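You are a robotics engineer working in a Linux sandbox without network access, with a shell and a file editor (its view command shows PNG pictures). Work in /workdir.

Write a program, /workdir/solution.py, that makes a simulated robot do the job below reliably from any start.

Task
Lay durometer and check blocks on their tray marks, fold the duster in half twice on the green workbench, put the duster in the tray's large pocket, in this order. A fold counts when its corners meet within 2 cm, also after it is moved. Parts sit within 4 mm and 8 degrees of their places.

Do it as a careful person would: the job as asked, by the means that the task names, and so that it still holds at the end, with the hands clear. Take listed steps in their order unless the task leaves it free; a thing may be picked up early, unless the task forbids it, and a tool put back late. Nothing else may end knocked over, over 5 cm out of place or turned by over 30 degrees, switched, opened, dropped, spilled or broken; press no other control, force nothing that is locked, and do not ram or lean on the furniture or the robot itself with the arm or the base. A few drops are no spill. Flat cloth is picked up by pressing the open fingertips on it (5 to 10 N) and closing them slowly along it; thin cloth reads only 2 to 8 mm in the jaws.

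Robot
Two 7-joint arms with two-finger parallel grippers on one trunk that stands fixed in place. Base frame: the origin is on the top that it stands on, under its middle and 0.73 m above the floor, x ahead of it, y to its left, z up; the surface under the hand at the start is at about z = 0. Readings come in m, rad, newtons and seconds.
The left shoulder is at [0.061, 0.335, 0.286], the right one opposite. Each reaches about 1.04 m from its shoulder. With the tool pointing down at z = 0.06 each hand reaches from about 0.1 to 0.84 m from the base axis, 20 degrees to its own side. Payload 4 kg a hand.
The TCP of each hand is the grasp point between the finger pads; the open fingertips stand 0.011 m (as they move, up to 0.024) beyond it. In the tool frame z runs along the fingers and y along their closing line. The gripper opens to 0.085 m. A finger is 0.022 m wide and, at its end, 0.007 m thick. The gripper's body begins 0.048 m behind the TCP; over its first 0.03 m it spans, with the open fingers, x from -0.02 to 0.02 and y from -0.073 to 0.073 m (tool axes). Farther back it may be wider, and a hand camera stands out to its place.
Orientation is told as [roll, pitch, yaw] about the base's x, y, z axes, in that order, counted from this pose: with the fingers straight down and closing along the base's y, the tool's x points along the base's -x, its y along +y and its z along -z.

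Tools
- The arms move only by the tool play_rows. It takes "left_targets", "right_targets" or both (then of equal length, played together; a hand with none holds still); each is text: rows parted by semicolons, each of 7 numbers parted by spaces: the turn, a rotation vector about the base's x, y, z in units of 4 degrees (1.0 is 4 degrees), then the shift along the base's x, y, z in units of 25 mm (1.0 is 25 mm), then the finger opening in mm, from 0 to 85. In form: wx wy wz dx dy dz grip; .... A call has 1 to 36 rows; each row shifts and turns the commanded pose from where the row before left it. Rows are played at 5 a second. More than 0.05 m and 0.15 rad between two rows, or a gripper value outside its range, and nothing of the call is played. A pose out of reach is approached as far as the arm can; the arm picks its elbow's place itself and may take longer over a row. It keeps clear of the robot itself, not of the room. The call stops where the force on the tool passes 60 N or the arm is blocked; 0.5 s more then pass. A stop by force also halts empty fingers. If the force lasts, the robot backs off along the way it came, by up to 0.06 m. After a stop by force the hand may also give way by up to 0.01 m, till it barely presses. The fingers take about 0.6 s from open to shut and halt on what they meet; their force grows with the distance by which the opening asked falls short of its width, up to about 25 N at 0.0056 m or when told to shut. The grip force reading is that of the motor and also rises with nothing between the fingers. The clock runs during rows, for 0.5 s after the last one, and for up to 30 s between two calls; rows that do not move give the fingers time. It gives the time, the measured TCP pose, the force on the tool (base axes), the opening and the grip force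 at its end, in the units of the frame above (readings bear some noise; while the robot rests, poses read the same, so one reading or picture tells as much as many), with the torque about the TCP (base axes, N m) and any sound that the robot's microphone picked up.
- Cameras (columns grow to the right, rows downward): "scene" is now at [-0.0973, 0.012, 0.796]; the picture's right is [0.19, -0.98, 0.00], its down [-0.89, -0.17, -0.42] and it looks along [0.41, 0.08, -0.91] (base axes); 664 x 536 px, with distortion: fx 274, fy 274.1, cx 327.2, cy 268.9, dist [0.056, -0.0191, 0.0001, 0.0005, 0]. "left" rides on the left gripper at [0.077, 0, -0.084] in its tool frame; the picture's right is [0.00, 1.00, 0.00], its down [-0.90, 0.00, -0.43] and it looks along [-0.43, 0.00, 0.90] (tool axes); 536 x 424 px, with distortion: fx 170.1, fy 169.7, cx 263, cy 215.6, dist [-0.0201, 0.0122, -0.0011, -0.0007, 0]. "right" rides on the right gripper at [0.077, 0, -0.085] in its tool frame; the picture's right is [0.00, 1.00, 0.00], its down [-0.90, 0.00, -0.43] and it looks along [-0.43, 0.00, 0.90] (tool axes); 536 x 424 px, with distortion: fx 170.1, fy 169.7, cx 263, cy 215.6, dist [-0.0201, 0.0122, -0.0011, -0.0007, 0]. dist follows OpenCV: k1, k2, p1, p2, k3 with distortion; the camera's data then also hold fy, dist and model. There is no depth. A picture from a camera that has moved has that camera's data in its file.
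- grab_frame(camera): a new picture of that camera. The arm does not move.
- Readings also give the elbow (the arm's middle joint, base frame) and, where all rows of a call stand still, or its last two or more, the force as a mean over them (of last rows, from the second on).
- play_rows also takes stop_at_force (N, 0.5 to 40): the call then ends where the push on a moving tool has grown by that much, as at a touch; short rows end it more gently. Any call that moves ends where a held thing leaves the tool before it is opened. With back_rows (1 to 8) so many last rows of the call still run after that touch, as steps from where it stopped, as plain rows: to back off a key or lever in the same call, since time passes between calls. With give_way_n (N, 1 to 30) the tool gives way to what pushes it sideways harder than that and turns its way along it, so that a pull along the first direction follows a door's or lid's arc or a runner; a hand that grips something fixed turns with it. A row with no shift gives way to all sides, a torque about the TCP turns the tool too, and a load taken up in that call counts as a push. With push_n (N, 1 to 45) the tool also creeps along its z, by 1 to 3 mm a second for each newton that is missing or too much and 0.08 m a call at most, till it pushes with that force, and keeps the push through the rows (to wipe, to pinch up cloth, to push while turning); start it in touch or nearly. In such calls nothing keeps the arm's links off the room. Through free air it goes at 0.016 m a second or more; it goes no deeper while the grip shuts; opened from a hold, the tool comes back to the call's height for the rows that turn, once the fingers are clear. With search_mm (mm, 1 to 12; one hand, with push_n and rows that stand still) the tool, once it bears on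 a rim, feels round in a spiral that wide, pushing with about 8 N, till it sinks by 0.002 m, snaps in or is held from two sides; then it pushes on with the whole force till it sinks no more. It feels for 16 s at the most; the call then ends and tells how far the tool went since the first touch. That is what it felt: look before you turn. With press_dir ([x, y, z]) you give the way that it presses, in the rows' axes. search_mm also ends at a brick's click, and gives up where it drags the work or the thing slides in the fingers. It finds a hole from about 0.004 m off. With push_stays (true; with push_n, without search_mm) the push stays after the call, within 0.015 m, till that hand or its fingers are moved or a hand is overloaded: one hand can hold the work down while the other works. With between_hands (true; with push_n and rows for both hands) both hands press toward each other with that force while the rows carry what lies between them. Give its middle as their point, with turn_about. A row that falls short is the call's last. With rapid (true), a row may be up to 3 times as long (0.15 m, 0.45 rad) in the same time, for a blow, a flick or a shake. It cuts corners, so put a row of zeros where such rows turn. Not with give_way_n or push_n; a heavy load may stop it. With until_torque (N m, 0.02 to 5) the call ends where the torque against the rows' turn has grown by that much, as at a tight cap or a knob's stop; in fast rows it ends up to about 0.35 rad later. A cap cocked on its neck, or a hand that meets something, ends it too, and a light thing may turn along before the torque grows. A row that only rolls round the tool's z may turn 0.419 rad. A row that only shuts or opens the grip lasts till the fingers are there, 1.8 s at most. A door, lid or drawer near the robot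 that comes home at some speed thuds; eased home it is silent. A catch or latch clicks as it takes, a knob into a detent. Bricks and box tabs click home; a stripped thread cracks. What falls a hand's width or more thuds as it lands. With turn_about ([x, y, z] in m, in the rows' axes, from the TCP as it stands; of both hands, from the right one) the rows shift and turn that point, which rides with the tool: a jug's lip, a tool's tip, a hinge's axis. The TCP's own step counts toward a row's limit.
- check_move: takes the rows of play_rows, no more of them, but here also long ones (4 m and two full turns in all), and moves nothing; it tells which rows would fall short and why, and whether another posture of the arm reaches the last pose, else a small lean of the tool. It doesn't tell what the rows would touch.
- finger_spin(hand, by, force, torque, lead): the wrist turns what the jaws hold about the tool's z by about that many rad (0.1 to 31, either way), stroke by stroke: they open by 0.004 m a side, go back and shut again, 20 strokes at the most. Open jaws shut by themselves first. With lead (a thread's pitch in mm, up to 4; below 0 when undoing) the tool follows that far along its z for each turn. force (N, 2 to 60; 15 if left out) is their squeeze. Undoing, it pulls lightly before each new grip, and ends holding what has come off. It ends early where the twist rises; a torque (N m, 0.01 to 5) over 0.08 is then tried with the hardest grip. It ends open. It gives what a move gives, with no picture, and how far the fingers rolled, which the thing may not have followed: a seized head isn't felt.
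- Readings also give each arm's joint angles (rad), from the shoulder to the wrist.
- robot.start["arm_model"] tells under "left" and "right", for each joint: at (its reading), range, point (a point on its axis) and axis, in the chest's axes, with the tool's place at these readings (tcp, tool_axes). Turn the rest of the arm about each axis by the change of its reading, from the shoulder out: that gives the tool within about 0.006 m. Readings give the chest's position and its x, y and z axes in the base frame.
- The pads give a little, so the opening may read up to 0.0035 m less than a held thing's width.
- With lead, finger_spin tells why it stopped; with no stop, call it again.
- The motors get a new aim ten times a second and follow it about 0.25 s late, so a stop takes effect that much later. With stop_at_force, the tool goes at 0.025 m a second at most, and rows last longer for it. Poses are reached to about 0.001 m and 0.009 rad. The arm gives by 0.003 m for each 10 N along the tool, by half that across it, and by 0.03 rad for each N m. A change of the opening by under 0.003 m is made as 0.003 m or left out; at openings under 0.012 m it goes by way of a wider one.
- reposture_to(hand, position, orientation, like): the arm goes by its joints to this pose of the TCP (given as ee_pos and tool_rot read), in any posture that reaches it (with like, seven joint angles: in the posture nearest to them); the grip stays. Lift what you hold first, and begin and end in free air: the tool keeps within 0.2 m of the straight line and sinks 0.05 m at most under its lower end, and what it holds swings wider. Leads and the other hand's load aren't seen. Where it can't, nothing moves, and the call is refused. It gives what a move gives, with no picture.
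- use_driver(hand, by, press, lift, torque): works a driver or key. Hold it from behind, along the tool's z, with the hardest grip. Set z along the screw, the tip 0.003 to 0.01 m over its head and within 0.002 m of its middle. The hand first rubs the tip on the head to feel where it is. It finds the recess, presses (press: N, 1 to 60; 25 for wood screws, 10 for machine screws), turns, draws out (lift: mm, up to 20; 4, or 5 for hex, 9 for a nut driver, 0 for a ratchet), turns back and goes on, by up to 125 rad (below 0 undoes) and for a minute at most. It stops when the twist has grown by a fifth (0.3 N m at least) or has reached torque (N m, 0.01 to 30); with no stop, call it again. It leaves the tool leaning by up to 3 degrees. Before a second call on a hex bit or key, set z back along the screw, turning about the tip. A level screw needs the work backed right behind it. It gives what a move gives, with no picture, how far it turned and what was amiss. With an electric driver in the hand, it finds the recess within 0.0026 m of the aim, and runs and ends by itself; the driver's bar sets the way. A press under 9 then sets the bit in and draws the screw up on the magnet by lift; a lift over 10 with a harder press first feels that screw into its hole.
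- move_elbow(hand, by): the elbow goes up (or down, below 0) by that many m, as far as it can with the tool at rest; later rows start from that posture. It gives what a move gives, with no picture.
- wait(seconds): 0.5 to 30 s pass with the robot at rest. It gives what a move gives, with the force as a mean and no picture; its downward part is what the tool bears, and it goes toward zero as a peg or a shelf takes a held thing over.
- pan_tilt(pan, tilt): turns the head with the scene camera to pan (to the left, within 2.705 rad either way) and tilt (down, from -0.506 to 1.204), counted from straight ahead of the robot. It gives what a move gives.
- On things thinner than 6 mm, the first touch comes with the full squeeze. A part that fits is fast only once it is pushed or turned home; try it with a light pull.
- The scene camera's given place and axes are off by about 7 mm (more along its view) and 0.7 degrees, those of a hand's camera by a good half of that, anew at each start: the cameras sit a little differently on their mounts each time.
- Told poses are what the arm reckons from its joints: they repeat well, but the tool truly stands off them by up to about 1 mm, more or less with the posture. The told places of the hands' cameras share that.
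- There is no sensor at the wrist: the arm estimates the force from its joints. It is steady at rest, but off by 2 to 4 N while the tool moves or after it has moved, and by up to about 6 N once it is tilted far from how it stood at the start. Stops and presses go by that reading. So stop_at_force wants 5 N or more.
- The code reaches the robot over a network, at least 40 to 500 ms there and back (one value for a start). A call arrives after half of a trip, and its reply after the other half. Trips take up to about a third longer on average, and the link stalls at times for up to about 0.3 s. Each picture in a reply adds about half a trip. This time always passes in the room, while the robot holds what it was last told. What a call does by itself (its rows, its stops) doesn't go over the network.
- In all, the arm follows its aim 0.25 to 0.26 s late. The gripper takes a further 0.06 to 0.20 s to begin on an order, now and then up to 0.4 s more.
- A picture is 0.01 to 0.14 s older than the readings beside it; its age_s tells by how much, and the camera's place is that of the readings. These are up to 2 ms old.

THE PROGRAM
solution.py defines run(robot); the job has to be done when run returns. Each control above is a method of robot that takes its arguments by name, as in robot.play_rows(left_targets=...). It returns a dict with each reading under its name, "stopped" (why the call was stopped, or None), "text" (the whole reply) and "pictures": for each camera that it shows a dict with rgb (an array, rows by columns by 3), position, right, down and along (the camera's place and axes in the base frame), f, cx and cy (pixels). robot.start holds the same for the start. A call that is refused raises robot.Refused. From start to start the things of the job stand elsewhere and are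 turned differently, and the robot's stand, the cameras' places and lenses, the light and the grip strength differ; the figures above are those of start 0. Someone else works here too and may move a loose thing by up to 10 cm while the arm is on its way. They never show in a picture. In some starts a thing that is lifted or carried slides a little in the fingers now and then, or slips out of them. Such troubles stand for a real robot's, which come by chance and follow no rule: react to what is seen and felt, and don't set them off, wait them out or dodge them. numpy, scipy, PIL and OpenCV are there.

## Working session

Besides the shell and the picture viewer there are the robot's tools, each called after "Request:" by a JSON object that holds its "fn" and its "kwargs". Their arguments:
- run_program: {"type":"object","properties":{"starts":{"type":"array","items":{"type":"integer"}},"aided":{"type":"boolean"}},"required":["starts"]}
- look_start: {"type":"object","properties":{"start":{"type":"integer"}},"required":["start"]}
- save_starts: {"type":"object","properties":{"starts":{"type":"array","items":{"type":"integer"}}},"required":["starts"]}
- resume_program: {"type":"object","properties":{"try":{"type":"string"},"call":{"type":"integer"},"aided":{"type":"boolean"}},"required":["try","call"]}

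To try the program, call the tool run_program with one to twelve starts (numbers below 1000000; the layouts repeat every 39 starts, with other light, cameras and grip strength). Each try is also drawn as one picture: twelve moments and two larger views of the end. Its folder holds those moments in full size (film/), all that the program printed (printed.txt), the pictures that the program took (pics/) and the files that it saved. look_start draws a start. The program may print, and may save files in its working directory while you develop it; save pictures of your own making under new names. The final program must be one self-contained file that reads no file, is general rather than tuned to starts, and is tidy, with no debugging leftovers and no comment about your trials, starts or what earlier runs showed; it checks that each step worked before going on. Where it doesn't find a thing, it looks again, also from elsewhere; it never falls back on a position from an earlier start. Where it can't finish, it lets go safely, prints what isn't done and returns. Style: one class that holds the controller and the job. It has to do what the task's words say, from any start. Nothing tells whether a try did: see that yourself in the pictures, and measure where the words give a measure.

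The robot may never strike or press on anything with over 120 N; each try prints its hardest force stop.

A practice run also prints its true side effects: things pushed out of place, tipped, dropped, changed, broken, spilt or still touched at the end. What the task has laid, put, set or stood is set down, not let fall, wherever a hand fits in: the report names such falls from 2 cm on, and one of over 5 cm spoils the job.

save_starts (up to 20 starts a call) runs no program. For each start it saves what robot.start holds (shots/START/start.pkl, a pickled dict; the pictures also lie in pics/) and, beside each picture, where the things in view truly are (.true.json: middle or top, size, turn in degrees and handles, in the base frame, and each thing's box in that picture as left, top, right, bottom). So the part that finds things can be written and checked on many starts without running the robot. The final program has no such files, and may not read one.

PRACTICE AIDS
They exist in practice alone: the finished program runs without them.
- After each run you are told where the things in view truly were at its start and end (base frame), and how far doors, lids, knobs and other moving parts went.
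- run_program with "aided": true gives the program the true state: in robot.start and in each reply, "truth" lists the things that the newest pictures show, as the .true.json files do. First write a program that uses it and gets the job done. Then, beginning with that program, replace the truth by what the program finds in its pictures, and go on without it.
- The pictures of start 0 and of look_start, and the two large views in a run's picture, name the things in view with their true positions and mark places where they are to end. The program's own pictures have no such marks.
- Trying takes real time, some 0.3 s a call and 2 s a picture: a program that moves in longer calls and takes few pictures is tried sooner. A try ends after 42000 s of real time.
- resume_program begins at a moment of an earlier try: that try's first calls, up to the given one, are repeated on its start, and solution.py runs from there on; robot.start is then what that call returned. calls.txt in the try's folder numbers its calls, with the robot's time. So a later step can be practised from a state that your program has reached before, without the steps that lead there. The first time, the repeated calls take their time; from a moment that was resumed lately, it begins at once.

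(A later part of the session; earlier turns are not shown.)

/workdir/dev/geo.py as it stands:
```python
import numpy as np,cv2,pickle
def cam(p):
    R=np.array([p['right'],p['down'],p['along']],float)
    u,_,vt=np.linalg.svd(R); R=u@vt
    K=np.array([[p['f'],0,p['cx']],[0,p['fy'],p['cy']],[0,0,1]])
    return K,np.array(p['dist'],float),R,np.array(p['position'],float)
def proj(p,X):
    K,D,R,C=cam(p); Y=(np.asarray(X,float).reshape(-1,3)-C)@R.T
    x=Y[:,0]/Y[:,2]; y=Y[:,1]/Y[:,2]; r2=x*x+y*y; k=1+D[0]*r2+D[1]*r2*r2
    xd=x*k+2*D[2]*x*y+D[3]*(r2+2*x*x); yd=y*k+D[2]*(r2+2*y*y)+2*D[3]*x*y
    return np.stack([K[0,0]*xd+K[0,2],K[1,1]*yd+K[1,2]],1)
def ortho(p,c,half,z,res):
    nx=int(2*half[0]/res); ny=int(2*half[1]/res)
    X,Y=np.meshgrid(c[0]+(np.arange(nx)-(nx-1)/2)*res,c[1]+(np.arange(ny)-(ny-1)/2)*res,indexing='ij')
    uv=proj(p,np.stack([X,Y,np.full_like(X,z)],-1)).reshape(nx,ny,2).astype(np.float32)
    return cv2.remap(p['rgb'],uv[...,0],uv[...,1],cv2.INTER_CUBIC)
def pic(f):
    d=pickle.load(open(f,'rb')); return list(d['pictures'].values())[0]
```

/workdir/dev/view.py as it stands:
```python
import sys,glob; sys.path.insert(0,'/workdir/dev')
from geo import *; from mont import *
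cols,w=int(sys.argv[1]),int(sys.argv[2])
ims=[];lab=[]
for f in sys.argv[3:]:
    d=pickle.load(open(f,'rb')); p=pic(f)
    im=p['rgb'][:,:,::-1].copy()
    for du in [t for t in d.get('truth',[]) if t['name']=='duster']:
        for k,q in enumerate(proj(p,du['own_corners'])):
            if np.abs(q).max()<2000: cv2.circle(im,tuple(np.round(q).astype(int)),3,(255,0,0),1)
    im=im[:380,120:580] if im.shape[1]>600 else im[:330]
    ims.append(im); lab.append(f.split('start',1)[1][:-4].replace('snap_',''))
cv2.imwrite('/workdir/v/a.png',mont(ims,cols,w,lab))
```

Request:
{"fn": "run_program", "kwargs": {"starts": [1,7,11,14,22,25,31,23], "aided": true}}

```text
start 1: the program ran to its end; ended at 49 s after 21 calls; force stops 0; side effects: none; picture: runs/006_start1/film.png
truly, at the start (base frame, m): dial durometer middle [0.224, -0.268, 0.012], turned -125.0 degrees; check block middle [0.483, -0.281, 0.01], turned 13.0 degrees; check block middle [0.556, -0.268, 0.01], turned -35.0 degrees; check block middle [0.372, -0.202, 0.01], turned 148.0 degrees; duster middle [0.405, -0.043, 0.018], its own corners [[0.502, -0.046, 0.021], [0.406, 0.041, 0.001], [0.3, 0.073, 0.001], [0.411, -0.181, 0.001]], 36% lying open; green workbench top [0.27, 0.083, 0.0], turned 90.0 degrees; tray's large pocket top [0.367, 0.345, 0.008], turned 90.0 degrees; wooden kit tray middle [0.41, 0.345, 0.015], turned 90.0 degrees
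truly, at the end (base frame, m): dial durometer middle [0.224, -0.268, 0.012], turned -125.0 degrees; check block middle [0.483, -0.281, 0.01], turned 13.0 degrees; check block middle [0.556, -0.268, 0.01], turned -35.0 degrees; check block middle [0.372, -0.202, 0.01], turned 148.0 degrees; duster middle [0.425, 0.002, 0.003], its own corners [[0.451, -0.157, 0.001], [0.461, 0.172, 0.001], [0.44, 0.154, 0.003], [0.433, -0.166, 0.004]], 43% lying open; green workbench top [0.27, 0.083, 0.0], turned 90.0 degrees; tray's large pocket top [0.367, 0.345, 0.008], turned 90.0 degrees; wooden kit tray middle [0.41, 0.345, 0.015], turned 90.0 degrees
truly, parts that move: stapler arm turns from 0 (shut) to 9 (open) degrees: -0 at the start, -0 to -0 on the way, -0 at the end
params 0 45 0.022 0
  pinch t 8.2 real 53 left [0.3156, 0.0566, 0.0257] F [-3.8, -3.2, 7.1] w 0.0015 29.8
  pinch t 18.7 real 187 right [0.4092, -0.1584, 0.0252] F [-1.0, -0.1, 6.9] w 0.0019 5.0
missed []
up t 22.8 real 250 left [0.4603, 0.1031, 0.38] F [-2.6, -4.6, -4.0] w 0.0015 29.7
up t 22.8 real 250 right [0.4592, -0.1172, 0.3806] F [0.4, 0.7, -1.7] w 0.0019 4.7
  snap 0 scene up [[0.456, -0.145, 0.1], [0.498, 0.157, 0.113], [0.459, 0.106, 0.336], [0.436, -0.134, 0.339]] 0.18 0.37
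wide t 24.5 real 271 left [0.46, 0.1284, 0.3805] F [-4.2, -5.7, -1.5] w 0.0015 29.7
wide t 24.5 real 271 right [0.4604, -0.1419, 0.3803] F [1.4, 1.2, -1.3] w 0.0019 5.0
  snap 1 scene wide [[0.55, -0.146, 0.057], [0.602, 0.156, 0.068], [0.562, 0.149, 0.3], [0.538, -0.154, 0.294]] 0.18 0.329
  snap 2 scene laid [[0.454, -0.166, 0.001], [0.459, 0.161, 0.001], [0.256, 0.149, 0.001], [0.218, -0.152, 0.005]] 0.61 0.041
sides [np.float64(0.236), np.float64(0.327), np.float64(0.203), np.float64(0.303)]
fold params 45 0.012 0.014 0
  pinch t 42.8 real 487 left [0.2675, 0.1339, 0.0254] F [-1.9, -2.9, 7.1] w 0.0031 8.8
  pinch t 42.8 real 487 right [0.2323, -0.1377, 0.0252] F [2.4, -0.1, 6.8] w 0.0025 6.1
  snap 3 left pinched [[0.456, -0.162, 0.001], [0.447, 0.17, 0.001], [0.267, 0.148, 0.0], [0.232, -0.154, 0.001]] 0.62 0.042
folded t 45.9 real 534 left [0.4448, 0.1479, 0.04] F [-2.3, -4.8, -2.7] w 0.0028 7.8
folded t 45.9 real 534 right [0.4436, -0.1518, 0.0391] F [0.3, 1.2, 0.0] w 0.0025 6.0
  snap 4 left folded [[0.451, -0.157, 0.001], [0.461, 0.172, 0.001], [0.445, 0.153, 0.01], [0.443, -0.168, 0.015]] 0.37 0.053
  snap 5 left released [[0.451, -0.157, 0.001], [0.461, 0.172, 0.001], [0.44, 0.154, 0.003], [0.433, -0.166, 0.004]] 0.43 0.018
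  snap 6 scene released [[0.451, -0.157, 0.001], [0.461, 0.172, 0.001], [0.44, 0.154, 0.003], [0.433, -0.166, 0.004]] 0.43 0.018
gaps [-0.021 -0.018  0.002] [-0.018 -0.009  0.003]

start 7: the program ran to its end; ended at 45 s after 21 calls; force stops 0; side effects: none; picture: runs/006_start7/film.png
truly, at the start (base frame, m): dial durometer middle [0.422, -0.378, 0.012], turned -93.0 degrees; check block middle [0.534, -0.198, 0.01], turned 164.0 degrees; check block middle [0.218, -0.328, 0.01], turned 52.0 degrees; check block middle [0.478, -0.199, 0.01], turned -149.0 degrees; duster middle [0.397, -0.001, 0.017], its own corners [[0.485, -0.051, 0.027], [0.494, 0.058, 0.018], [0.374, 0.154, 0.001], [0.355, -0.081, 0.001]], 36% lying open; green workbench top [0.27, 0.083, 0.0], turned 90.0 degrees; tray's large pocket top [0.367, 0.345, 0.008], turned 90.0 degrees; wooden kit tray middle [0.41, 0.345, 0.015], turned 90.0 degrees
truly, at the end (base frame, m): dial durometer middle [0.422, -0.378, 0.012], turned -93.0 degrees; check block middle [0.534, -0.198, 0.01], turned 164.0 degrees; check block middle [0.218, -0.328, 0.01], turned 52.0 degrees; check block middle [0.478, -0.199, 0.01], turned -149.0 degrees; duster middle [0.335, -0.071, 0.013], its own corners [[0.378, -0.146, 0.007], [0.408, 0.01, 0.001], [0.425, 0.052, 0.017], [0.323, -0.17, 0.003]], 24% lying open; green workbench top [0.27, 0.083, 0.0], turned 90.0 degrees; tray's large pocket top [0.367, 0.345, 0.008], turned 90.0 degrees; wooden kit tray middle [0.41, 0.345, 0.015], turned 90.0 degrees
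017  0.024 -0.   ] goal [ 0.46  -0.142  0.38   3.149  0.    -0.   ] [0.368, 0.312, -0.113, 1.248, 0.012, 1.573, -0.452]
wide t 25.6 real 335 left [0.4574, 0.1158, 0.3803] F [-0.7, -22.8, -0.9] w 0.0058 31.9
wide t 25.6 real 335 right [0.4585, -0.131, 0.3809] F [0.1, 23.3, -0.9] w 0.0036 32.0
  short left [-0.001 -0.007  0.    -0.004 -0.009  0.005] goal [ 0.56   0.128  0.34   3.112 -0.    -0.   ] [0.496, 0.572, 0.222, 0.972, -0.127, 1.611, -0.279]
  short right [-0.001  0.008  0.001  0.012  0.01   0.004] goal [ 0.56  -0.142  0.34   3.166  0.    -0.   ] [0.321, 0.557, -0.089, 0.997, 0.037, 1.59, -0.36]
  snap 1 scene wide [[0.561, -0.136, 0.159], [0.585, -0.01, 0.081], [0.533, 0.125, 0.32], [0.522, -0.144, 0.249]] 0.16 0.341
  short left [ 0.012  0.002  0.002  0.013 -0.015 -0.025] goal [ 0.25   0.128  0.035  3.108 -0.    -0.   ] [0.808, 0.511, 0.03, 2.407, -0.04, 0.199, -0.723]
  short right [ 0.014  0.005  0.001 -0.009  0.031 -0.032] goal [ 0.25  -0.142  0.035  3.178  0.    -0.   ] [0.696, 0.513, -0.077, 2.429, 0.244, 0.161, -0.976]
  short left [-0.008  0.02  -0.004  0.021  0.053  0.021] goal [ 0.262  0.13   0.187  3.121 -0.    -0.   ] [0.859, 0.112, 0.094, 2.197, 0.017, 0.883, -0.775]
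  short right [-0.012 -0.026 -0.004 -0.024 -0.068  0.03 ] goal [ 0.264 -0.137  0.186  3.169  0.    -0.   ] [0.571, 0.117, -0.194, 2.203, 0.066, 0.895, -0.805]
  snap 2 scene laid [[0.361, -0.182, 0.017], [0.405, 0.011, 0.01], [0.266, 0.191, 0.001], [0.233, -0.074, 0.001]] 0.39 0.05
sides [np.float64(0.168), np.float64(0.198), np.float64(0.228), np.float64(0.267)]
fold params 45 0.025 0.014 0
  pinch t 39.1 real 512 left [0.2823, 0.1582, 0.0258] F [-1.2, 0.7, 6.1] w 0.0101 31.2
  pinch t 39.1 real 512 right [0.2522, -0.0781, 0.0265] F [-0.8, -0.2, 6.1] w 0.004 31.8
  snap 3 left pinched [[0.349, -0.175, 0.03], [0.406, 0.011, 0.01], [0.281, 0.174, 0.0], [0.24, -0.079, 0.0]] 0.35 0.053
folded t 42.3 real 565 left [0.3856, 0.0153, 0.0394] F [-1.2, 0.2, -0.3] w 0.0101 30.3
folded t 42.3 real 565 right [0.345, -0.1501, 0.0398] F [-0.4, 0.2, 0.2] w 0.0025 31.6
  snap 4 left folded [[0.382, -0.156, 0.001], [0.408, 0.01, 0.001], [0.399, 0.034, 0.038], [0.329, -0.177, 0.002]] 0.23 0.039
  snap 5 left released [[0.378, -0.146, 0.007], [0.408, 0.01, 0.001], [0.425, 0.052, 0.017], [0.323, -0.17, 0.003]] 0.24 0.052
  snap 6 scene released [[0.378, -0.146, 0.007], [0.408, 0.01, 0.001], [0.425, 0.052, 0.017], [0.323, -0.17, 0.003]] 0.24 0.052
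gaps [0.017 0.042 0.016] [-0.055 -0.024 -0.004]

start 11: the program ran to its end; ended at 49 s after 21 calls; force stops 0; side effects: none; picture: runs/006_start11/film.png
truly, at the start (base frame, m): dial durometer middle [0.498, -0.263, 0.012], turned 50.0 degrees; check block middle [0.429, -0.135, 0.01], turned 69.0 degrees; check block middle [0.326, -0.348, 0.01], turned -13.0 degrees; check block middle [0.247, -0.256, 0.01], turned 39.0 degrees; duster middle [0.305, 0.073, 0.02], its own corners [[0.397, 0.071, 0.02], [0.321, 0.151, 0.001], [0.262, 0.2, 0.003], [0.303, -0.025, 0.001]], 30% lying open; green workbench top [0.22, 0.132, 0.0], turned 90.0 degrees; tray's large pocket top [0.317, 0.395, 0.008], turned 90.0 degrees; wooden kit tray middle [0.36, 0.395, 0.015], turned 90.0 degrees
truly, at the end (base frame, m): dial durometer middle [0.498, -0.263, 0.012], turned 50.0 degrees; check block middle [0.429, -0.135, 0.01], turned 69.0 degrees; check block middle [0.326, -0.348, 0.01], turned -13.0 degrees; check block middle [0.247, -0.256, 0.01], turned 39.0 degrees; duster middle [0.317, -0.034, 0.011], its own corners [[0.297, -0.145, 0.001], [0.386, 0.077, 0.001], [0.367, 0.121, 0.003], [0.248, -0.117, 0.001]], 30% lying open; green workbench top [0.22, 0.132, 0.0], turned 90.0 degrees; tray's large pocket top [0.317, 0.395, 0.008], turned 90.0 degrees; wooden kit tray middle [0.36, 0.395, 0.015], turned 90.0 degrees
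params 2 45 0.015 1
  pinch t 10.4 real 97 left [0.2663, 0.1856, 0.0252] F [0.5, 0.5, 4.9] w 0.0019 2.5
  pinch t 16.4 real 182 right [0.304, -0.0086, 0.0266] F [-0.1, 1.1, 7.0] w 0.0096 20.5
missed []
up t 20.0 real 243 left [0.4094, 0.1518, 0.3786] F [-0.4, 0.0, 0.7] w 0.0019 3.0
up t 20.0 real 243 right [0.4099, -0.0677, 0.3796] F [-0.6, -0.1, -3.2] w 0.0032 6.8
  snap 0 scene up [[0.432, -0.087, 0.168], [0.415, 0.055, 0.069], [0.404, 0.152, 0.353], [0.381, -0.089, 0.3]] 0.22 0.377
wide t 22.1 real 271 left [0.4091, 0.1743, 0.3807] F [1.2, -7.7, 0.9] w 0.0029 20.6
wide t 22.1 real 271 right [0.4096, -0.0895, 0.3805] F [0.0, 6.1, -1.7] w 0.0035 20.7
  snap 1 scene wide [[0.526, -0.101, 0.126], [0.497, 0.06, 0.047], [0.504, 0.177, 0.315], [0.482, -0.103, 0.257]] 0.21 0.337
  short left [ 0.009 -0.     0.046  0.003 -0.005 -0.003] goal [ 0.2    0.177  0.035  0.002 -0.    -0.   ] [0.016, 0.494, -1.026, 2.529, 0.934, 0.529, 1.292]
  short right [ 0.006  0.     0.036 -0.005  0.005  0.004] goal [ 0.2   -0.093  0.035  6.283  0.    -0.   ] [0.492, 0.504, -0.675, 2.351, 0.695, 0.482, 1.396]
  snap 2 scene laid [[0.286, -0.127, 0.001], [0.386, 0.082, 0.001], [0.205, 0.175, 0.001], [0.184, -0.105, 0.001]] 0.49 0.05
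sides [np.float64(0.104), np.float64(0.232), np.float64(0.203), np.float64(0.281)]
fold params 45 0.016 0.016 1
  pinch t 43.1 real 501 left [0.2202, 0.1515, 0.0258] F [0.9, -0.4, 7.1] w 0.0029 2.9
  pinch t 43.1 real 501 right [0.2009, -0.0929, 0.0255] F [-1.7, 0.9, 7.6] w 0.0026 4.9
  snap 3 left pinched [[0.281, -0.126, 0.001], [0.388, 0.082, 0.001], [0.189, 0.19, 0.008], [0.184, -0.087, 0.001]] 0.48 0.047
folded t 46.2 real 548 left [0.3696, 0.0729, 0.0407] F [0.1, -2.0, 0.5] w 0.0029 3.2
folded t 46.2 real 548 right [0.2726, -0.1067, 0.0394] F [-0.7, -0.1, 0.5] w 0.0026 4.6
  snap 4 left folded [[0.297, -0.145, 0.001], [0.386, 0.076, 0.001], [0.334, 0.106, 0.023], [0.253, -0.119, 0.001]] 0.27 0.048
  snap 5 left released [[0.297, -0.145, 0.001], [0.386, 0.077, 0.001], [0.367, 0.121, 0.003], [0.248, -0.117, 0.001]] 0.3 0.047
  snap 6 scene released [[0.297, -0.145, 0.001], [0.386, 0.077, 0.001], [0.367, 0.121, 0.003], [0.248, -0.117, 0.001]] 0.3 0.047
gaps [-0.019  0.044  0.002] [-0.049  0.028  0.   ]

start 14: the program ran to its end; ended at 56 s after 21 calls; force stops 0; side effects: none; picture: runs/006_start14/film.png
truly, at the start (base frame, m): dial durometer middle [0.415, -0.364, 0.012], turned -81.0 degrees; check block middle [0.394, -0.274, 0.01], turned 26.0 degrees; check block middle [0.168, -0.395, 0.01], turned -73.0 degrees; check block middle [0.347, -0.456, 0.01], turned 66.0 degrees; duster middle [0.378, -0.036, 0.021], its own corners [[0.463, -0.039, 0.008], [0.362, 0.07, 0.002], [0.31, 0.082, 0.006], [0.411, -0.123, 0.001]], 29% lying open; green workbench top [0.22, 0.033, 0.0], turned 90.0 degrees; tray's large pocket top [0.317, 0.295, 0.008], turned 90.0 degrees; wooden kit tray middle [0.36, 0.295, 0.015], turned 90.0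 degrees
truly, at the end (base frame, m): dial durometer middle [0.415, -0.364, 0.012], turned -81.0 degrees; check block middle [0.394, -0.274, 0.01], turned 26.0 degrees; check block middle [0.168, -0.395, 0.01], turned -73.0 degrees; check block middle [0.347, -0.456, 0.01], turned 66.0 degrees; duster middle [0.223, -0.113, 0.009], its own corners [[0.221, -0.191, 0.005], [0.369, -0.035, 0.001], [0.171, 0.085, 0.001], [0.189, -0.229, 0.001]], 47% lying open; green workbench top [0.22, 0.033, 0.0], turned 90.0 degrees; tray's large pocket top [0.317, 0.295, 0.008], turned 90.0 degrees; wooden kit tray middle [0.36, 0.295, 0.015], turned 90.0 degrees
scene up [[0.426, -0.196, 0.198], [0.416, -0.07, 0.091], [0.407, 0.053, 0.358], [0.398, -0.19, 0.346]] 0.2 0.394
wide t 31.4 real 430 left [0.4102, 0.0762, 0.3809] F [0.9, -5.0, -0.9] w 0.002 41.3
wide t 31.4 real 430 right [0.4099, -0.1902, 0.3801] F [-1.2, 7.2, 0.1] w 0.0024 40.8
  snap 1 scene wide [[0.486, -0.176, 0.164], [0.514, -0.049, 0.062], [0.506, 0.077, 0.318], [0.486, -0.199, 0.293]] 0.2 0.354
  short left [ 0.006 -0.001  0.036 -0.002 -0.005 -0.005] goal [ 0.2    0.078  0.035  0.002 -0.    -0.   ] [0.731, 0.454, -0.407, 2.323, 0.438, 0.426, 1.639]
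  short right [ 0.014  0.001  0.067 -0.003 -0.002 -0.005] goal [ 0.2   -0.192  0.035  3.143  0.    -0.   ] [0.515, 0.202, -0.251, 2.527, 0.136, 0.419, -0.888]
  snap 2 scene laid [[0.221, -0.191, 0.005], [0.369, -0.035, 0.001], [0.171, 0.085, 0.001], [0.189, -0.229, 0.001]] 0.47 0.048
sides [np.float64(0.05), np.float64(0.215), np.float64(0.232), np.float64(0.315)]
fold params 60 0.02 0.02 2
  short left [ 0.001  0.003  0.058 -0.095  0.008  0.002] goal [ 0.191  0.058  0.024  0.643 -0.    -0.   ] [0.803, 0.435, -0.394, 2.276, 0.347, 0.496, 1.119]
  short right [ 0.003  0.006  0.089  0.25  -0.001  0.006] goal [ 0.207 -0.216  0.024  2.214  0.    -0.   ] [-0.22, 0.271, -1.04, 2.527, 0.466, 0.529, -1.892]
  pinch t 48.8 real 581 left [0.1923, 0.0618, 0.0704] F [0.9, -0.1, 1.4] w 0.0 32.0
  pinch t 48.8 real 581 right [0.2104, -0.2095, 0.1076] F [-1.7, 1.5, -0.2] w 0.0 33.0
  snap 3 left pinched [[0.221, -0.191, 0.005], [0.369, -0.035, 0.001], [0.171, 0.085, 0.001], [0.189, -0.229, 0.001]] 0.47 0.048
  short left [-0.158  0.108  0.022 -0.     0.002  0.003] goal [ 0.351 -0.048  0.043  0.546 -0.    -0.   ] [0.838, 0.48, -0.351, 2.292, 0.391, 0.426, 1.084]
  short right [ 0.009 -0.045  0.065  0.    -0.001  0.006] goal [ 0.201 -0.164  0.043  2.464  0.    -0.   ] [-0.168, 0.284, -0.986, 2.536, 0.497, 0.504, -1.922]
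folded t 50.4 real 587 left [0.1931, 0.0595, 0.0648] F [1.0, 0.0, 0.6] w 0.0 31.0
folded t 50.4 real 587 right [0.2104, -0.2095, 0.1076] F [-1.7, 1.5, -0.2] w 0.0 32.9
  snap 4 left folded [[0.221, -0.191, 0.005], [0.369, -0.035, 0.001], [0.171, 0.085, 0.001], [0.189, -0.229, 0.001]] 0.47 0.048
  snap 5 left released [[0.221, -0.191, 0.005], [0.369, -0.035, 0.001], [0.171, 0.085, 0.001], [0.189, -0.229, 0.001]] 0.47 0.048
  snap 6 scene released [[0.221, -0.191, 0.005], [0.369, -0.035, 0.001], [0.171, 0.085, 0.001], [0.189, -0.229, 0.001]] 0.47 0.048
gaps [-0.198  0.12   0.   ] [-0.032 -0.038 -0.004]

start 22: the program ran to its end; ended at 55 s after 21 calls; force stops 0; side effects: none; picture: runs/006_start22/film.png
truly, at the start (base frame, m): dial durometer middle [0.363, -0.257, 0.012], turned -106.0 degrees; check block middle [0.501, -0.231, 0.01], turned -127.0 degrees; check block middle [0.466, -0.361, 0.01], turned 92.0 degrees; check block middle [0.568, -0.164, 0.01], turned -93.0 degrees; duster middle [0.365, 0.011, 0.019], its own corners [[0.409, -0.087, 0.014], [0.421, 0.081, 0.001], [0.403, 0.13, 0.005], [0.281, -0.081, 0.001]], 31% lying open; green workbench top [0.27, 0.083, 0.0], turned 90.0 degrees; tray's large pocket top [0.367, 0.345, 0.008], turned 90.0 degrees; wooden kit tray middle [0.41, 0.345, 0.015], turned 90.0 degrees
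truly, at the end (base frame, m): dial durometer middle [0.363, -0.257, 0.012], turned -106.0 degrees; check block middle [0.501, -0.231, 0.01], turned -127.0 degrees; check block middle [0.466, -0.361, 0.01], turned 92.0 degrees; check block middle [0.568, -0.164, 0.01], turned -93.0 degrees; duster middle [0.386, -0.034, 0.007], its own corners [[0.401, -0.185, 0.001], [0.45, 0.125, 0.001], [0.421, 0.127, 0.008], [0.335, -0.168, 0.011]], 37% lying open; green workbench top [0.27, 0.083, 0.0], turned 90.0 degrees; tray's large pocket top [0.367, 0.345, 0.008], turned 90.0 degrees; wooden kit tray middle [0.41, 0.345, 0.015], turned 90.0 degrees
21 -0.01   0.   ] goal [ 0.46   0.128  0.38   3.138 -0.    -0.   ] [0.67, 0.325, 0.297, 1.239, -0.105, 1.588, -0.367]
  short right [-0.     0.007  0.001  0.004  0.016 -0.002] goal [ 0.46  -0.142  0.38   3.143  0.    -0.   ] [0.29, 0.321, -0.227, 1.243, 0.058, 1.576, -0.499]
wide t 24.4 real 324 left [0.4581, 0.1203, 0.3801] F [-1.7, -12.4, 0.1] w 0.0032 35.8
wide t 24.4 real 324 right [0.4598, -0.135, 0.3812] F [2.5, 13.6, 0.3] w 0.0036 11.9
  short left [-0.002 -0.005 -0.001 -0.005 -0.014  0.   ] goal [ 0.56   0.128  0.34   3.117 -0.    -0.   ] [0.525, 0.565, 0.291, 0.995, -0.168, 1.599, -0.253]
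  snap 1 scene wide [[0.528, -0.125, 0.066], [0.608, 0.115, 0.058], [0.534, 0.125, 0.308], [0.552, -0.148, 0.249]] 0.16 0.338
  short left [ 0.007 -0.     0.003  0.001 -0.003 -0.014] goal [ 0.25   0.128  0.035  3.112 -0.    -0.   ] [0.866, 0.508, 0.086, 2.398, -0.152, 0.227, -0.616]
  short right [ 0.008  0.004  0.002 -0.007  0.019 -0.016] goal [ 0.25  -0.142  0.035  3.155  0.    -0.   ] [0.668, 0.511, -0.12, 2.428, 0.304, 0.188, -1.065]
  short left [-0.004  0.013 -0.002  0.025  0.028  0.012] goal [ 0.257  0.128  0.188  3.113 -0.    -0.   ] [0.962, 0.103, 0.197, 2.199, -0.01, 0.871, -0.756]
  short right [-0.006 -0.015 -0.003 -0.01  -0.038  0.012] goal [ 0.258 -0.138  0.187  3.148  0.    -0.   ] [0.487, 0.106, -0.298, 2.208, 0.065, 0.869, -0.829]
  snap 2 scene laid [[0.389, -0.178, 0.001], [0.46, 0.114, 0.001], [0.235, 0.11, 0.001], [0.241, -0.204, 0.001]] 0.62 0.034
sides [np.float64(0.15), np.float64(0.301), np.float64(0.225), np.float64(0.314)]
fold params 45 0.025 0.014 0
  pinch t 49.3 real 609 left [0.2603, 0.0974, 0.0265] F [-0.3, 1.1, 6.5] w 0.0029 7.8
  pinch t 49.3 real 609 right [0.2655, -0.1884, 0.0255] F [1.0, -1.3, 8.0] w 0.0023 5.5
  snap 3 left pinched [[0.391, -0.179, 0.001], [0.446, 0.122, 0.001], [0.258, 0.114, 0.001], [0.254, -0.203, 0.0]] 0.58 0.036
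folded t 52.4 real 649 left [0.4356, 0.0987, 0.0398] F [0.3, -0.4, 0.0] w 0.0023 6.4
folded t 52.4 real 649 right [0.364, -0.1659, 0.0406] F [0.5, -1.7, 0.8] w 0.002 5.2
  snap 4 left folded [[0.401, -0.185, 0.001], [0.45, 0.125, 0.001], [0.433, 0.114, 0.012], [0.348, -0.174, 0.011]] 0.37 0.038
  snap 5 left released [[0.401, -0.185, 0.001], [0.45, 0.125, 0.001], [0.421, 0.127, 0.008], [0.335, -0.168, 0.011]] 0.37 0.04
  snap 6 scene released [[0.401, -0.185, 0.001], [0.45, 0.125, 0.001], [0.421, 0.127, 0.008], [0.335, -0.168, 0.011]] 0.37 0.04
gaps [-0.029  0.002  0.007] [-0.066  0.017  0.01 ]

start 25: the program ran to its end; ended at 73 s after 21 calls; force stops 0; side effects: none; picture: runs/006_start25/film.png
truly, at the start (base frame, m): dial durometer middle [0.489, -0.342, 0.012], turned 23.0 degrees; check block middle [0.538, -0.211, 0.01], turned -134.0 degrees; check block middle [0.237, -0.142, 0.01], turned 72.0 degrees; check block middle [0.58, -0.286, 0.01], turned 168.0 degrees; duster middle [0.393, -0.009, 0.02], its own corners [[0.476, -0.036, 0.031], [0.423, 0.062, 0.001], [0.368, 0.119, 0.001], [0.347, -0.108, 0.003]], 26% lying open; green workbench top [0.27, 0.083, 0.0], turned 90.0 degrees; tray's large pocket top [0.367, 0.345, 0.008], turned 90.0 degrees; wooden kit tray middle [0.41, 0.345, 0.015], turned 90.0 degrees
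truly, at the end (base frame, m): dial durometer middle [0.489, -0.342, 0.012], turned 23.0 degrees; check block middle [0.538, -0.211, 0.01], turned -134.0 degrees; check block middle [0.227, -0.143, 0.01], turned 67.0 degrees; check block middle [0.58, -0.286, 0.01], turned 168.0 degrees; duster middle [0.338, -0.056, 0.012], its own corners [[0.297, -0.175, 0.001], [0.399, 0.06, 0.001], [0.391, 0.089, 0.005], [0.273, -0.168, 0.016]], 28% lying open; green workbench top [0.27, 0.083, 0.0], turned 90.0 degrees; tray's large pocket top [0.367, 0.345, 0.008], turned 90.0 degrees; wooden kit tray middle [0.41, 0.345, 0.015], turned 90.0 degrees
truly, parts that move: stapler arm turns from 0 (shut) to 9 (open) degrees: -0 at the start, -0 to -0 on the way, -0 at the end
, -0.421]
wide t 33.5 real 454 left [0.4571, 0.1156, 0.3804] F [1.1, -28.4, -0.6] w 0.0024 30.9
wide t 33.5 real 454 right [0.4587, -0.1294, 0.3813] F [-0.6, 26.5, 0.3] w 0.0072 30.8
  short left [-0.003 -0.011  0.001 -0.011 -0.021  0.006] goal [ 0.56   0.128  0.34   3.114 -0.    -0.   ] [0.454, 0.567, 0.133, 0.977, -0.093, 1.602, -0.307]
  short right [-0.003  0.011  0.001  0.006  0.03   0.004] goal [ 0.56  -0.142  0.34   3.175  0.    -0.   ] [0.363, 0.548, 0.005, 1.007, -0.033, 1.581, -0.318]
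  snap 1 scene wide [[0.545, -0.137, 0.11], [0.56, 0.043, 0.072], [0.537, 0.118, 0.317], [0.534, -0.141, 0.26]] 0.13 0.349
stopped stopped in row 13 (right hand): the arm was blocked; the commanded pose is now the measured one
  short left [ 0.019 -0.004  0.004  0.011 -0.017 -0.04 ] goal [ 0.25   0.128  0.035  3.103 -0.    -0.   ] [0.808, 0.51, 0.023, 2.391, 0.024, 0.201, -0.782]
  short right [ 0.029  0.022  0.004  0.005  0.074 -0.074] goal [ 0.25  -0.142  0.035  3.181  0.    -0.   ] [0.721, 0.508, -0.047, 2.421, 0.194, 0.11, -0.909]
  short left [-0.004  0.01  -0.001  0.007  0.018  0.007] goal [ 0.269  0.124  0.189  3.114 -0.    -0.   ] [0.77, 0.122, -0.002, 2.164, 0.012, 0.871, -0.757]
  short right [-0.004 -0.009 -0.002 -0.012 -0.021  0.006] goal [ 0.278 -0.12   0.189  3.186  0.    -0.   ] [0.606, 0.155, -0.175, 2.131, 0.049, 0.878, -0.777]
  snap 2 scene laid [[0.306, -0.176, 0.001], [0.399, 0.06, 0.001], [0.291, 0.133, 0.001], [0.203, -0.121, 0.003]] 0.37 0.046
sides [np.float64(0.117), np.float64(0.254), np.float64(0.13), np.float64(0.269)]
fold params 45 0.016 0.016 1
  pinch t 66.8 real 854 left [0.301, 0.1085, 0.0255] F [2.1, -1.9, 7.1] w 0.002 30.5
  pinch t 66.8 real 854 right [0.2225, -0.1133, 0.0248] F [0.8, 1.2, 7.3] w 0.032 13.9
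  snap 3 left pinched [[0.302, -0.175, 0.001], [0.399, 0.06, 0.001], [0.291, 0.136, 0.016], [0.213, -0.106, 0.028]] 0.35 0.044
folded t 70.0 real 893 left [0.3791, 0.0535, 0.0401] F [-0.6, -2.8, 0.6] w 0.002 30.5
folded t 70.0 real 893 right [0.2968, -0.1535, 0.0406] F [-0.1, 2.7, -0.5] w 0.028 19.6
  snap 4 left folded [[0.297, -0.175, 0.001], [0.399, 0.06, 0.001], [0.369, 0.081, 0.031], [0.287, -0.147, 0.041]] 0.27 0.047
  snap 5 left released [[0.297, -0.175, 0.001], [0.399, 0.06, 0.001], [0.391, 0.089, 0.005], [0.273, -0.168, 0.016]] 0.28 0.043
  snap 6 scene released [[0.297, -0.175, 0.001], [0.399, 0.06, 0.001], [0.391, 0.089, 0.005], [0.273, -0.168, 0.016]] 0.28 0.043
gaps [-0.008  0.029  0.004] [-0.024  0.007  0.015]

start 31: the program ran to its end; ended at 64 s after 25 calls; force stops 0; side effects: none; picture: runs/006_start31/film.png
truly, at the start (base frame, m): dial durometer middle [0.346, -0.279, 0.012], turned 36.0 degrees; check block middle [0.453, -0.045, 0.01], turned 39.0 degrees; check block middle [0.394, -0.372, 0.01], turned -82.0 degrees; check block middle [0.448, -0.104, 0.01], turned -98.0 degrees; duster middle [0.364, 0.054, 0.021], its own corners [[0.448, 0.025, 0.024], [0.402, 0.137, 0.007], [0.355, 0.18, 0.001], [0.35, -0.022, 0.001]], 28% lying open; green workbench top [0.22, 0.133, 0.0], turned 90.0 degrees; tray's large pocket top [0.317, 0.395, 0.008], turned 90.0 degrees; wooden kit tray middle [0.36, 0.395, 0.015], turned 90.0 degrees
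truly, at the end (base frame, m): dial durometer middle [0.346, -0.279, 0.012], turned 36.0 degrees; check block middle [0.453, -0.045, 0.01], turned 39.0 degrees; check block middle [0.394, -0.372, 0.01], turned -82.0 degrees; check block middle [0.448, -0.104, 0.01], turned -98.0 degrees; duster middle [0.277, -0.089, 0.017], its own corners [[0.362, -0.054, 0.012], [0.398, -0.111, 0.001], [0.329, -0.072, 0.001], [0.112, -0.149, 0.001]], 24% lying open; green workbench top [0.22, 0.133, 0.0], turned 90.0 degrees; tray's large pocket top [0.317, 0.395, 0.008], turned 90.0 degrees
truly, parts that move: stapler arm turns from 0 (shut) to 9 (open) degrees: -0 at the start, -0 to -0 on the way, -0 at the end
0.   ] goal [ 0.51   0.178  0.34  -0.018 -0.    -0.   ] [-0.08, 0.445, -0.668, 1.267, 0.283, 1.525, 2.588]
  short right [-0.011 -0.007  0.003 -0.002 -0.019  0.007] goal [ 0.51  -0.092  0.34   6.288  0.    -0.   ] [0.134, 0.539, -0.675, 1.127, 0.337, 1.595, 2.412]
  snap 2 scene wide [[0.536, -0.105, 0.177], [0.516, -0.072, 0.057], [0.451, -0.076, 0.094], [0.485, -0.118, 0.254]] 0.13 0.367
  short left [ 0.007 -0.     0.046  0.002  0.003  0.004] goal [ 0.2    0.178  0.035  0.    -0.    -0.   ] [0.019, 0.501, -1.03, 2.525, 0.927, 0.539, 1.299]
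  short right [ 0.004 -0.     0.035  0.002  0.     0.   ] goal [ 0.2   -0.092  0.035  6.286  0.    -0.   ] [0.606, 0.469, -0.543, 2.356, 0.579, 0.442, 1.513]
  snap 3 scene laid [[0.306, -0.067, 0.016], [0.412, -0.077, 0.001], [0.291, -0.066, 0.001], [0.161, -0.161, 0.001]] 0.26 0.068
sides [np.float64(0.173), np.float64(0.108), np.float64(0.121), np.float64(0.161)]
fold params 60 0.02 0.02 2
  short right [ 0.    -0.005 -0.    -0.013  0.024  0.019] goal [ 0.196 -0.143  0.024  5.179  0.    -0.   ] [0.347, 0.684, -0.744, 2.553, 1.484, 0.415, -0.414]
  pinch t 53.8 real 723 left [0.2932, -0.0699, 0.0289] F [-2.2, 11.0, 5.5] w 0.0044 44.1
  pinch t 53.8 real 723 right [0.1971, -0.1481, 0.0256] F [3.8, -12.0, 4.7] w 0.002 44.7
  snap 4 left pinched [[0.312, -0.061, 0.026], [0.399, -0.096, 0.001], [0.292, -0.073, 0.001], [0.191, -0.148, 0.0]] 0.21 0.052
  short left [-0.07   0.026  0.058 -0.031 -0.012 -0.013] goal [ 0.377 -0.095  0.043  0.434 -0.    -0.   ] [0.325, 1.349, -1.667, 1.716, 1.354, 1.628, 0.681]
  short right [-0.101 -0.08   0.047 -0.008  0.045 -0.017] goal [ 0.303 -0.061  0.043  5.17   0.    -0.   ] [0.017, 0.592, -1.222, 2.485, 1.03, 0.654, -0.049]
folded t 57.8 real 800 left [0.307, -0.0686, 0.1007] F [1.6, 23.2, -12.7] w 0.0044 44.9
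folded t 57.8 real 800 right [0.202, -0.1408, 0.0895] F [1.6, -23.4, 11.6] w 0.002 44.6
  snap 5 left folded [[0.326, -0.061, 0.099], [0.386, -0.078, 0.001], [0.308, -0.07, 0.071], [0.167, -0.143, 0.013]] 0.17 0.114
  short left [ 0.006 -0.004  0.005  0.046  0.009  0.035] goal [ 0.307 -0.069  0.251  0.403 -0.    -0.   ] [0.333, 1.018, -1.649, 1.407, 0.995, 1.723, 0.881]
  snap 6 left released [[0.362, -0.054, 0.012], [0.398, -0.111, 0.001], [0.329, -0.072, 0.001], [0.112, -0.149, 0.001]] 0.24 0.053
  snap 7 scene released [[0.362, -0.054, 0.012], [0.398, -0.111, 0.001], [0.329, -0.072, 0.001], [0.112, -0.149, 0.001]] 0.24 0.053
gaps [-0.069  0.039  0.   ] [-0.25  -0.095 -0.011]

start 23: the program ran to its end; ended at 49 s after 21 calls; force stops 1, the hardest at 60 N; side effects: none; picture: runs/006_start23/film.png
truly, at the start (base frame, m): dial durometer middle [0.468, -0.364, 0.012], turned 12.0 degrees; check block middle [0.291, -0.229, 0.01], turned -11.0 degrees; check block middle [0.333, -0.303, 0.01], turned 102.0 degrees; check block middle [0.265, -0.38, 0.01], turned -74.0 degrees; duster middle [0.311, -0.094, 0.02], its own corners [[0.409, -0.111, 0.028], [0.341, -0.015, 0.001], [0.247, 0.049, 0.002], [0.295, -0.196, 0.001]], 33% lying open; green workbench top [0.22, 0.033, 0.0], turned 90.0 degrees; tray's large pocket top [0.317, 0.295, 0.008], turned 90.0 degrees
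truly, at the end (base frame, m): dial durometer middle [0.468, -0.364, 0.012], turned 12.0 degrees; check block middle [0.292, -0.221, 0.015], turned -8.0 degrees; check block middle [0.333, -0.303, 0.01], turned 102.0 degrees; check block middle [0.265, -0.38, 0.01], turned -74.0 degrees; duster middle [0.237, -0.117, 0.012], its own corners [[0.279, -0.205, 0.001], [0.328, -0.021, 0.001], [0.195, 0.076, 0.001], [0.113, -0.218, 0.001]], 44% lying open; green workbench top [0.22, 0.033, 0.0], turned 90.0 degrees; tray's large pocket top [0.317, 0.295, 0.008], turned 90.0 degrees; wooden kit tray middle [0.36, 0.295, 0.015], turned 90.0 degrees
truly, parts that move: stapler arm turns from 0 (shut) to 9 (open) degrees: -0 at the start, -0 to -0 on the way, -0 at the end
 0.122], [0.477, -0.034, 0.069], [0.509, 0.075, 0.316], [0.481, -0.197, 0.279]] 0.18 0.354
  short left [ 0.009 -0.003  0.038  0.008 -0.021 -0.005] goal [ 0.2    0.078  0.035 -0.003 -0.    -0.   ] [0.764, 0.436, -0.34, 2.325, 0.356, 0.405, 1.733]
  short right [ 0.019 -0.001  0.069 -0.012 -0.    -0.012] goal [ 0.2   -0.192  0.035  3.14   0.    -0.   ] [0.393, 0.208, -0.375, 2.52, 0.204, 0.428, -0.96]
  short left [-0.003  0.014 -0.005 -0.005  0.042  0.01 ] goal [ 0.209  0.075  0.223  0.005 -0.    -0.   ] [0.541, 0.112, -0.536, 2.073, 0.079, 1.014, 2.023]
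  short right [-0.005 -0.009 -0.     0.008 -0.019  0.007] goal [ 0.219 -0.193  0.254  3.128  0.    -0.   ] [0.246, -0.192, -0.365, 2.196, -0.063, 1.143, -0.583]
  snap 2 scene laid [[0.279, -0.205, 0.001], [0.328, -0.021, 0.001], [0.195, 0.076, 0.001], [0.113, -0.218, 0.001]] 0.44 0.044
sides [np.float64(0.167), np.float64(0.19), np.float64(0.165), np.float64(0.305)]
fold params 45 0.012 0.014 0
  short left [ 0.002  0.011  0.096 -0.52   0.023  0.003] goal [ 0.203  0.059  0.027  1.297 -0.    -0.   ] [0.796, 0.316, -0.333, 2.222, 0.18, 0.651, 1.105]
  short right [ 0.038  0.003  0.117 -0.569 -0.011  0.009] goal [ 0.128 -0.208  0.027  4.439  0.    -0.   ] [0.115, -0.035, -0.707, 2.531, -0.037, 0.653, -0.063]
  pinch t 45.2 real 513 left [0.2048, 0.0709, 0.1109] F [-0.5, 0.6, 1.8] w 0.0 32.2
  pinch t 45.2 real 513 right [0.1668, -0.2038, 0.1387] F [-2.0, -2.4, 1.9] w 0.0 32.1
  snap 3 left pinched [[0.279, -0.205, 0.001], [0.328, -0.021, 0.001], [0.195, 0.076, 0.001], [0.113, -0.218, 0.001]] 0.44 0.044
  short left [-0.108  0.095  0.042  0.001  0.015  0.005] goal [ 0.313 -0.031  0.043  0.777 -0.    -0.   ] [0.846, 0.419, -0.29, 2.26, 0.248, 0.504, 1.031]
  short right [-0.104 -0.016  0.096  0.    -0.016  0.011] goal [ 0.271 -0.188  0.043  3.876  0.    -0.   ] [0.133, -0.002, -0.714, 2.536, 0.003, 0.625, -0.115]
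folded t 46.5 real 519 left [0.2043, 0.0642, 0.0845] F [0.1, 1.4, 1.8] w 0.0 32.6
folded t 46.5 real 519 right [0.1669, -0.2039, 0.1388] F [-2.0, -2.4, 1.9] w 0.0 31.9
  snap 4 left folded [[0.279, -0.205, 0.001], [0.328, -0.021, 0.001], [0.195, 0.076, 0.001], [0.113, -0.218, 0.001]] 0.44 0.044
  snap 5 left released [[0.279, -0.205, 0.001], [0.328, -0.021, 0.001], [0.195, 0.076, 0.001], [0.113, -0.218, 0.001]] 0.44 0.044
  snap 6 scene released [[0.279, -0.205, 0.001], [0.328, -0.021, 0.001], [0.195, 0.076, 0.001], [0.113, -0.218, 0.001]] 0.44 0.044
gaps [-0.133  0.097  0.   ] [-0.166 -0.013  0.   ]
```

```bash
cd /workdir/runs; python3 ../dev/view.py 5 380 006_start1/snap_00[0-5]*{wide,laid,pinched,folded,left_released}* 006_start22/snap_00[0-5]*{wide,laid,pinched,folded,left_released}* 006_start{7,11,14,25,23}/snap*laid*; grep -h "pinch" 006_start{7,14,22,25,31,23}/printed.txt | cut -c1-110 | grep -v snap | head -40
```

```text
  pinch t 11.5 real 103 left [0.3784, 0.1259, 0.0254] F [-0.5, -0.1, 7.1] w 0.0025 13.6
  pinch t 19.7 real 233 right [0.3696, -0.0552, 0.0255] F [-0.2, -1.3, 8.0] w 0.0032 31.4
  pinch t 39.1 real 512 left [0.2823, 0.1582, 0.0258] F [-1.2, 0.7, 6.1] w 0.0101 31.2
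  pinch t 39.1 real 512 right [0.2522, -0.0781, 0.0265] F [-0.8, -0.2, 6.1] w 0.004 31.8
  pinch t 10.0 real 93 left [0.3203, 0.0634, 0.0272] F [0.8, -1.7, 6.2] w 0.0072 10.1
  pinch t 24.5 real 311 right [0.4048, -0.1028, 0.0265] F [-0.1, 2.8, 7.1] w 0.0072 5.2
  pinch t 48.8 real 581 left [0.1923, 0.0618, 0.0704] F [0.9, -0.1, 1.4] w 0.0 32.0
  pinch t 48.8 real 581 right [0.2104, -0.2095, 0.1076] F [-1.7, 1.5, -0.2] w 0.0 33.0
  pinch t 6.0 real 46 left [0.3971, 0.1087, 0.0253] F [-0.6, 0.0, 6.6] w 0.002 35.1
  pinch t 18.1 real 225 right [0.2952, -0.0639, 0.0262] F [1.0, 0.0, 6.2] w 0.002 6.1
  pinch t 49.3 real 609 left [0.2603, 0.0974, 0.0265] F [-0.3, 1.1, 6.5] w 0.0029 7.8
  pinch t 49.3 real 609 right [0.2655, -0.1884, 0.0255] F [1.0, -1.3, 8.0] w 0.0023 5.5
  pinch t 7.0 real 53 left [0.3729, 0.0915, 0.0252] F [-1.3, -1.9, 5.5] w 0.0024 31.3
  pinch t 27.8 real 354 right [0.3593, -0.0816, 0.0456] F [0.6, 0.6, 6.1] w 0.002 31.0
  pinch t 66.8 real 854 left [0.301, 0.1085, 0.0255] F [2.1, -1.9, 7.1] w 0.002 30.5
  pinch t 66.8 real 854 right [0.2225, -0.1133, 0.0248] F [0.8, 1.2, 7.3] w 0.032 13.9
  pinch t 5.9 real 45 left [0.3569, 0.1642, 0.0258] F [-0.5, -1.7, 6.8] w 0.0 0.1
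  pinch t 16.4 real 219 right [0.3529, -0.0071, 0.0256] F [0.2, 0.7, 5.9] w 0.0028 13.1
  pinch t 27.5 real 418 left [0.3283, 0.1777, 0.0261] F [-1.0, -0.4, 7.0] w 0.0016 23.8
  pinch t 53.8 real 723 left [0.2932, -0.0699, 0.0289] F [-2.2, 11.0, 5.5] w 0.0044 44.1
  pinch t 53.8 real 723 right [0.1971, -0.1481, 0.0256] F [3.8, -12.0, 4.7] w 0.002 44.7
  pinch t 6.1 real 42 left [0.2564, 0.0297, 0.0254] F [0.6, -0.1, 5.0] w 0.0016 39.8
  pinch t 24.4 real 285 right [0.2976, -0.1763, 0.026] F [-0.9, -0.8, 7.1] w 0.0035 5.4
  pinch t 45.2 real 513 left [0.2048, 0.0709, 0.1109] F [-0.5, 0.6, 1.8] w 0.0 32.2
  pinch t 45.2 real 513 right [0.1668, -0.2038, 0.1387] F [-2.0, -2.4, 1.9] w 0.0 32.1
```

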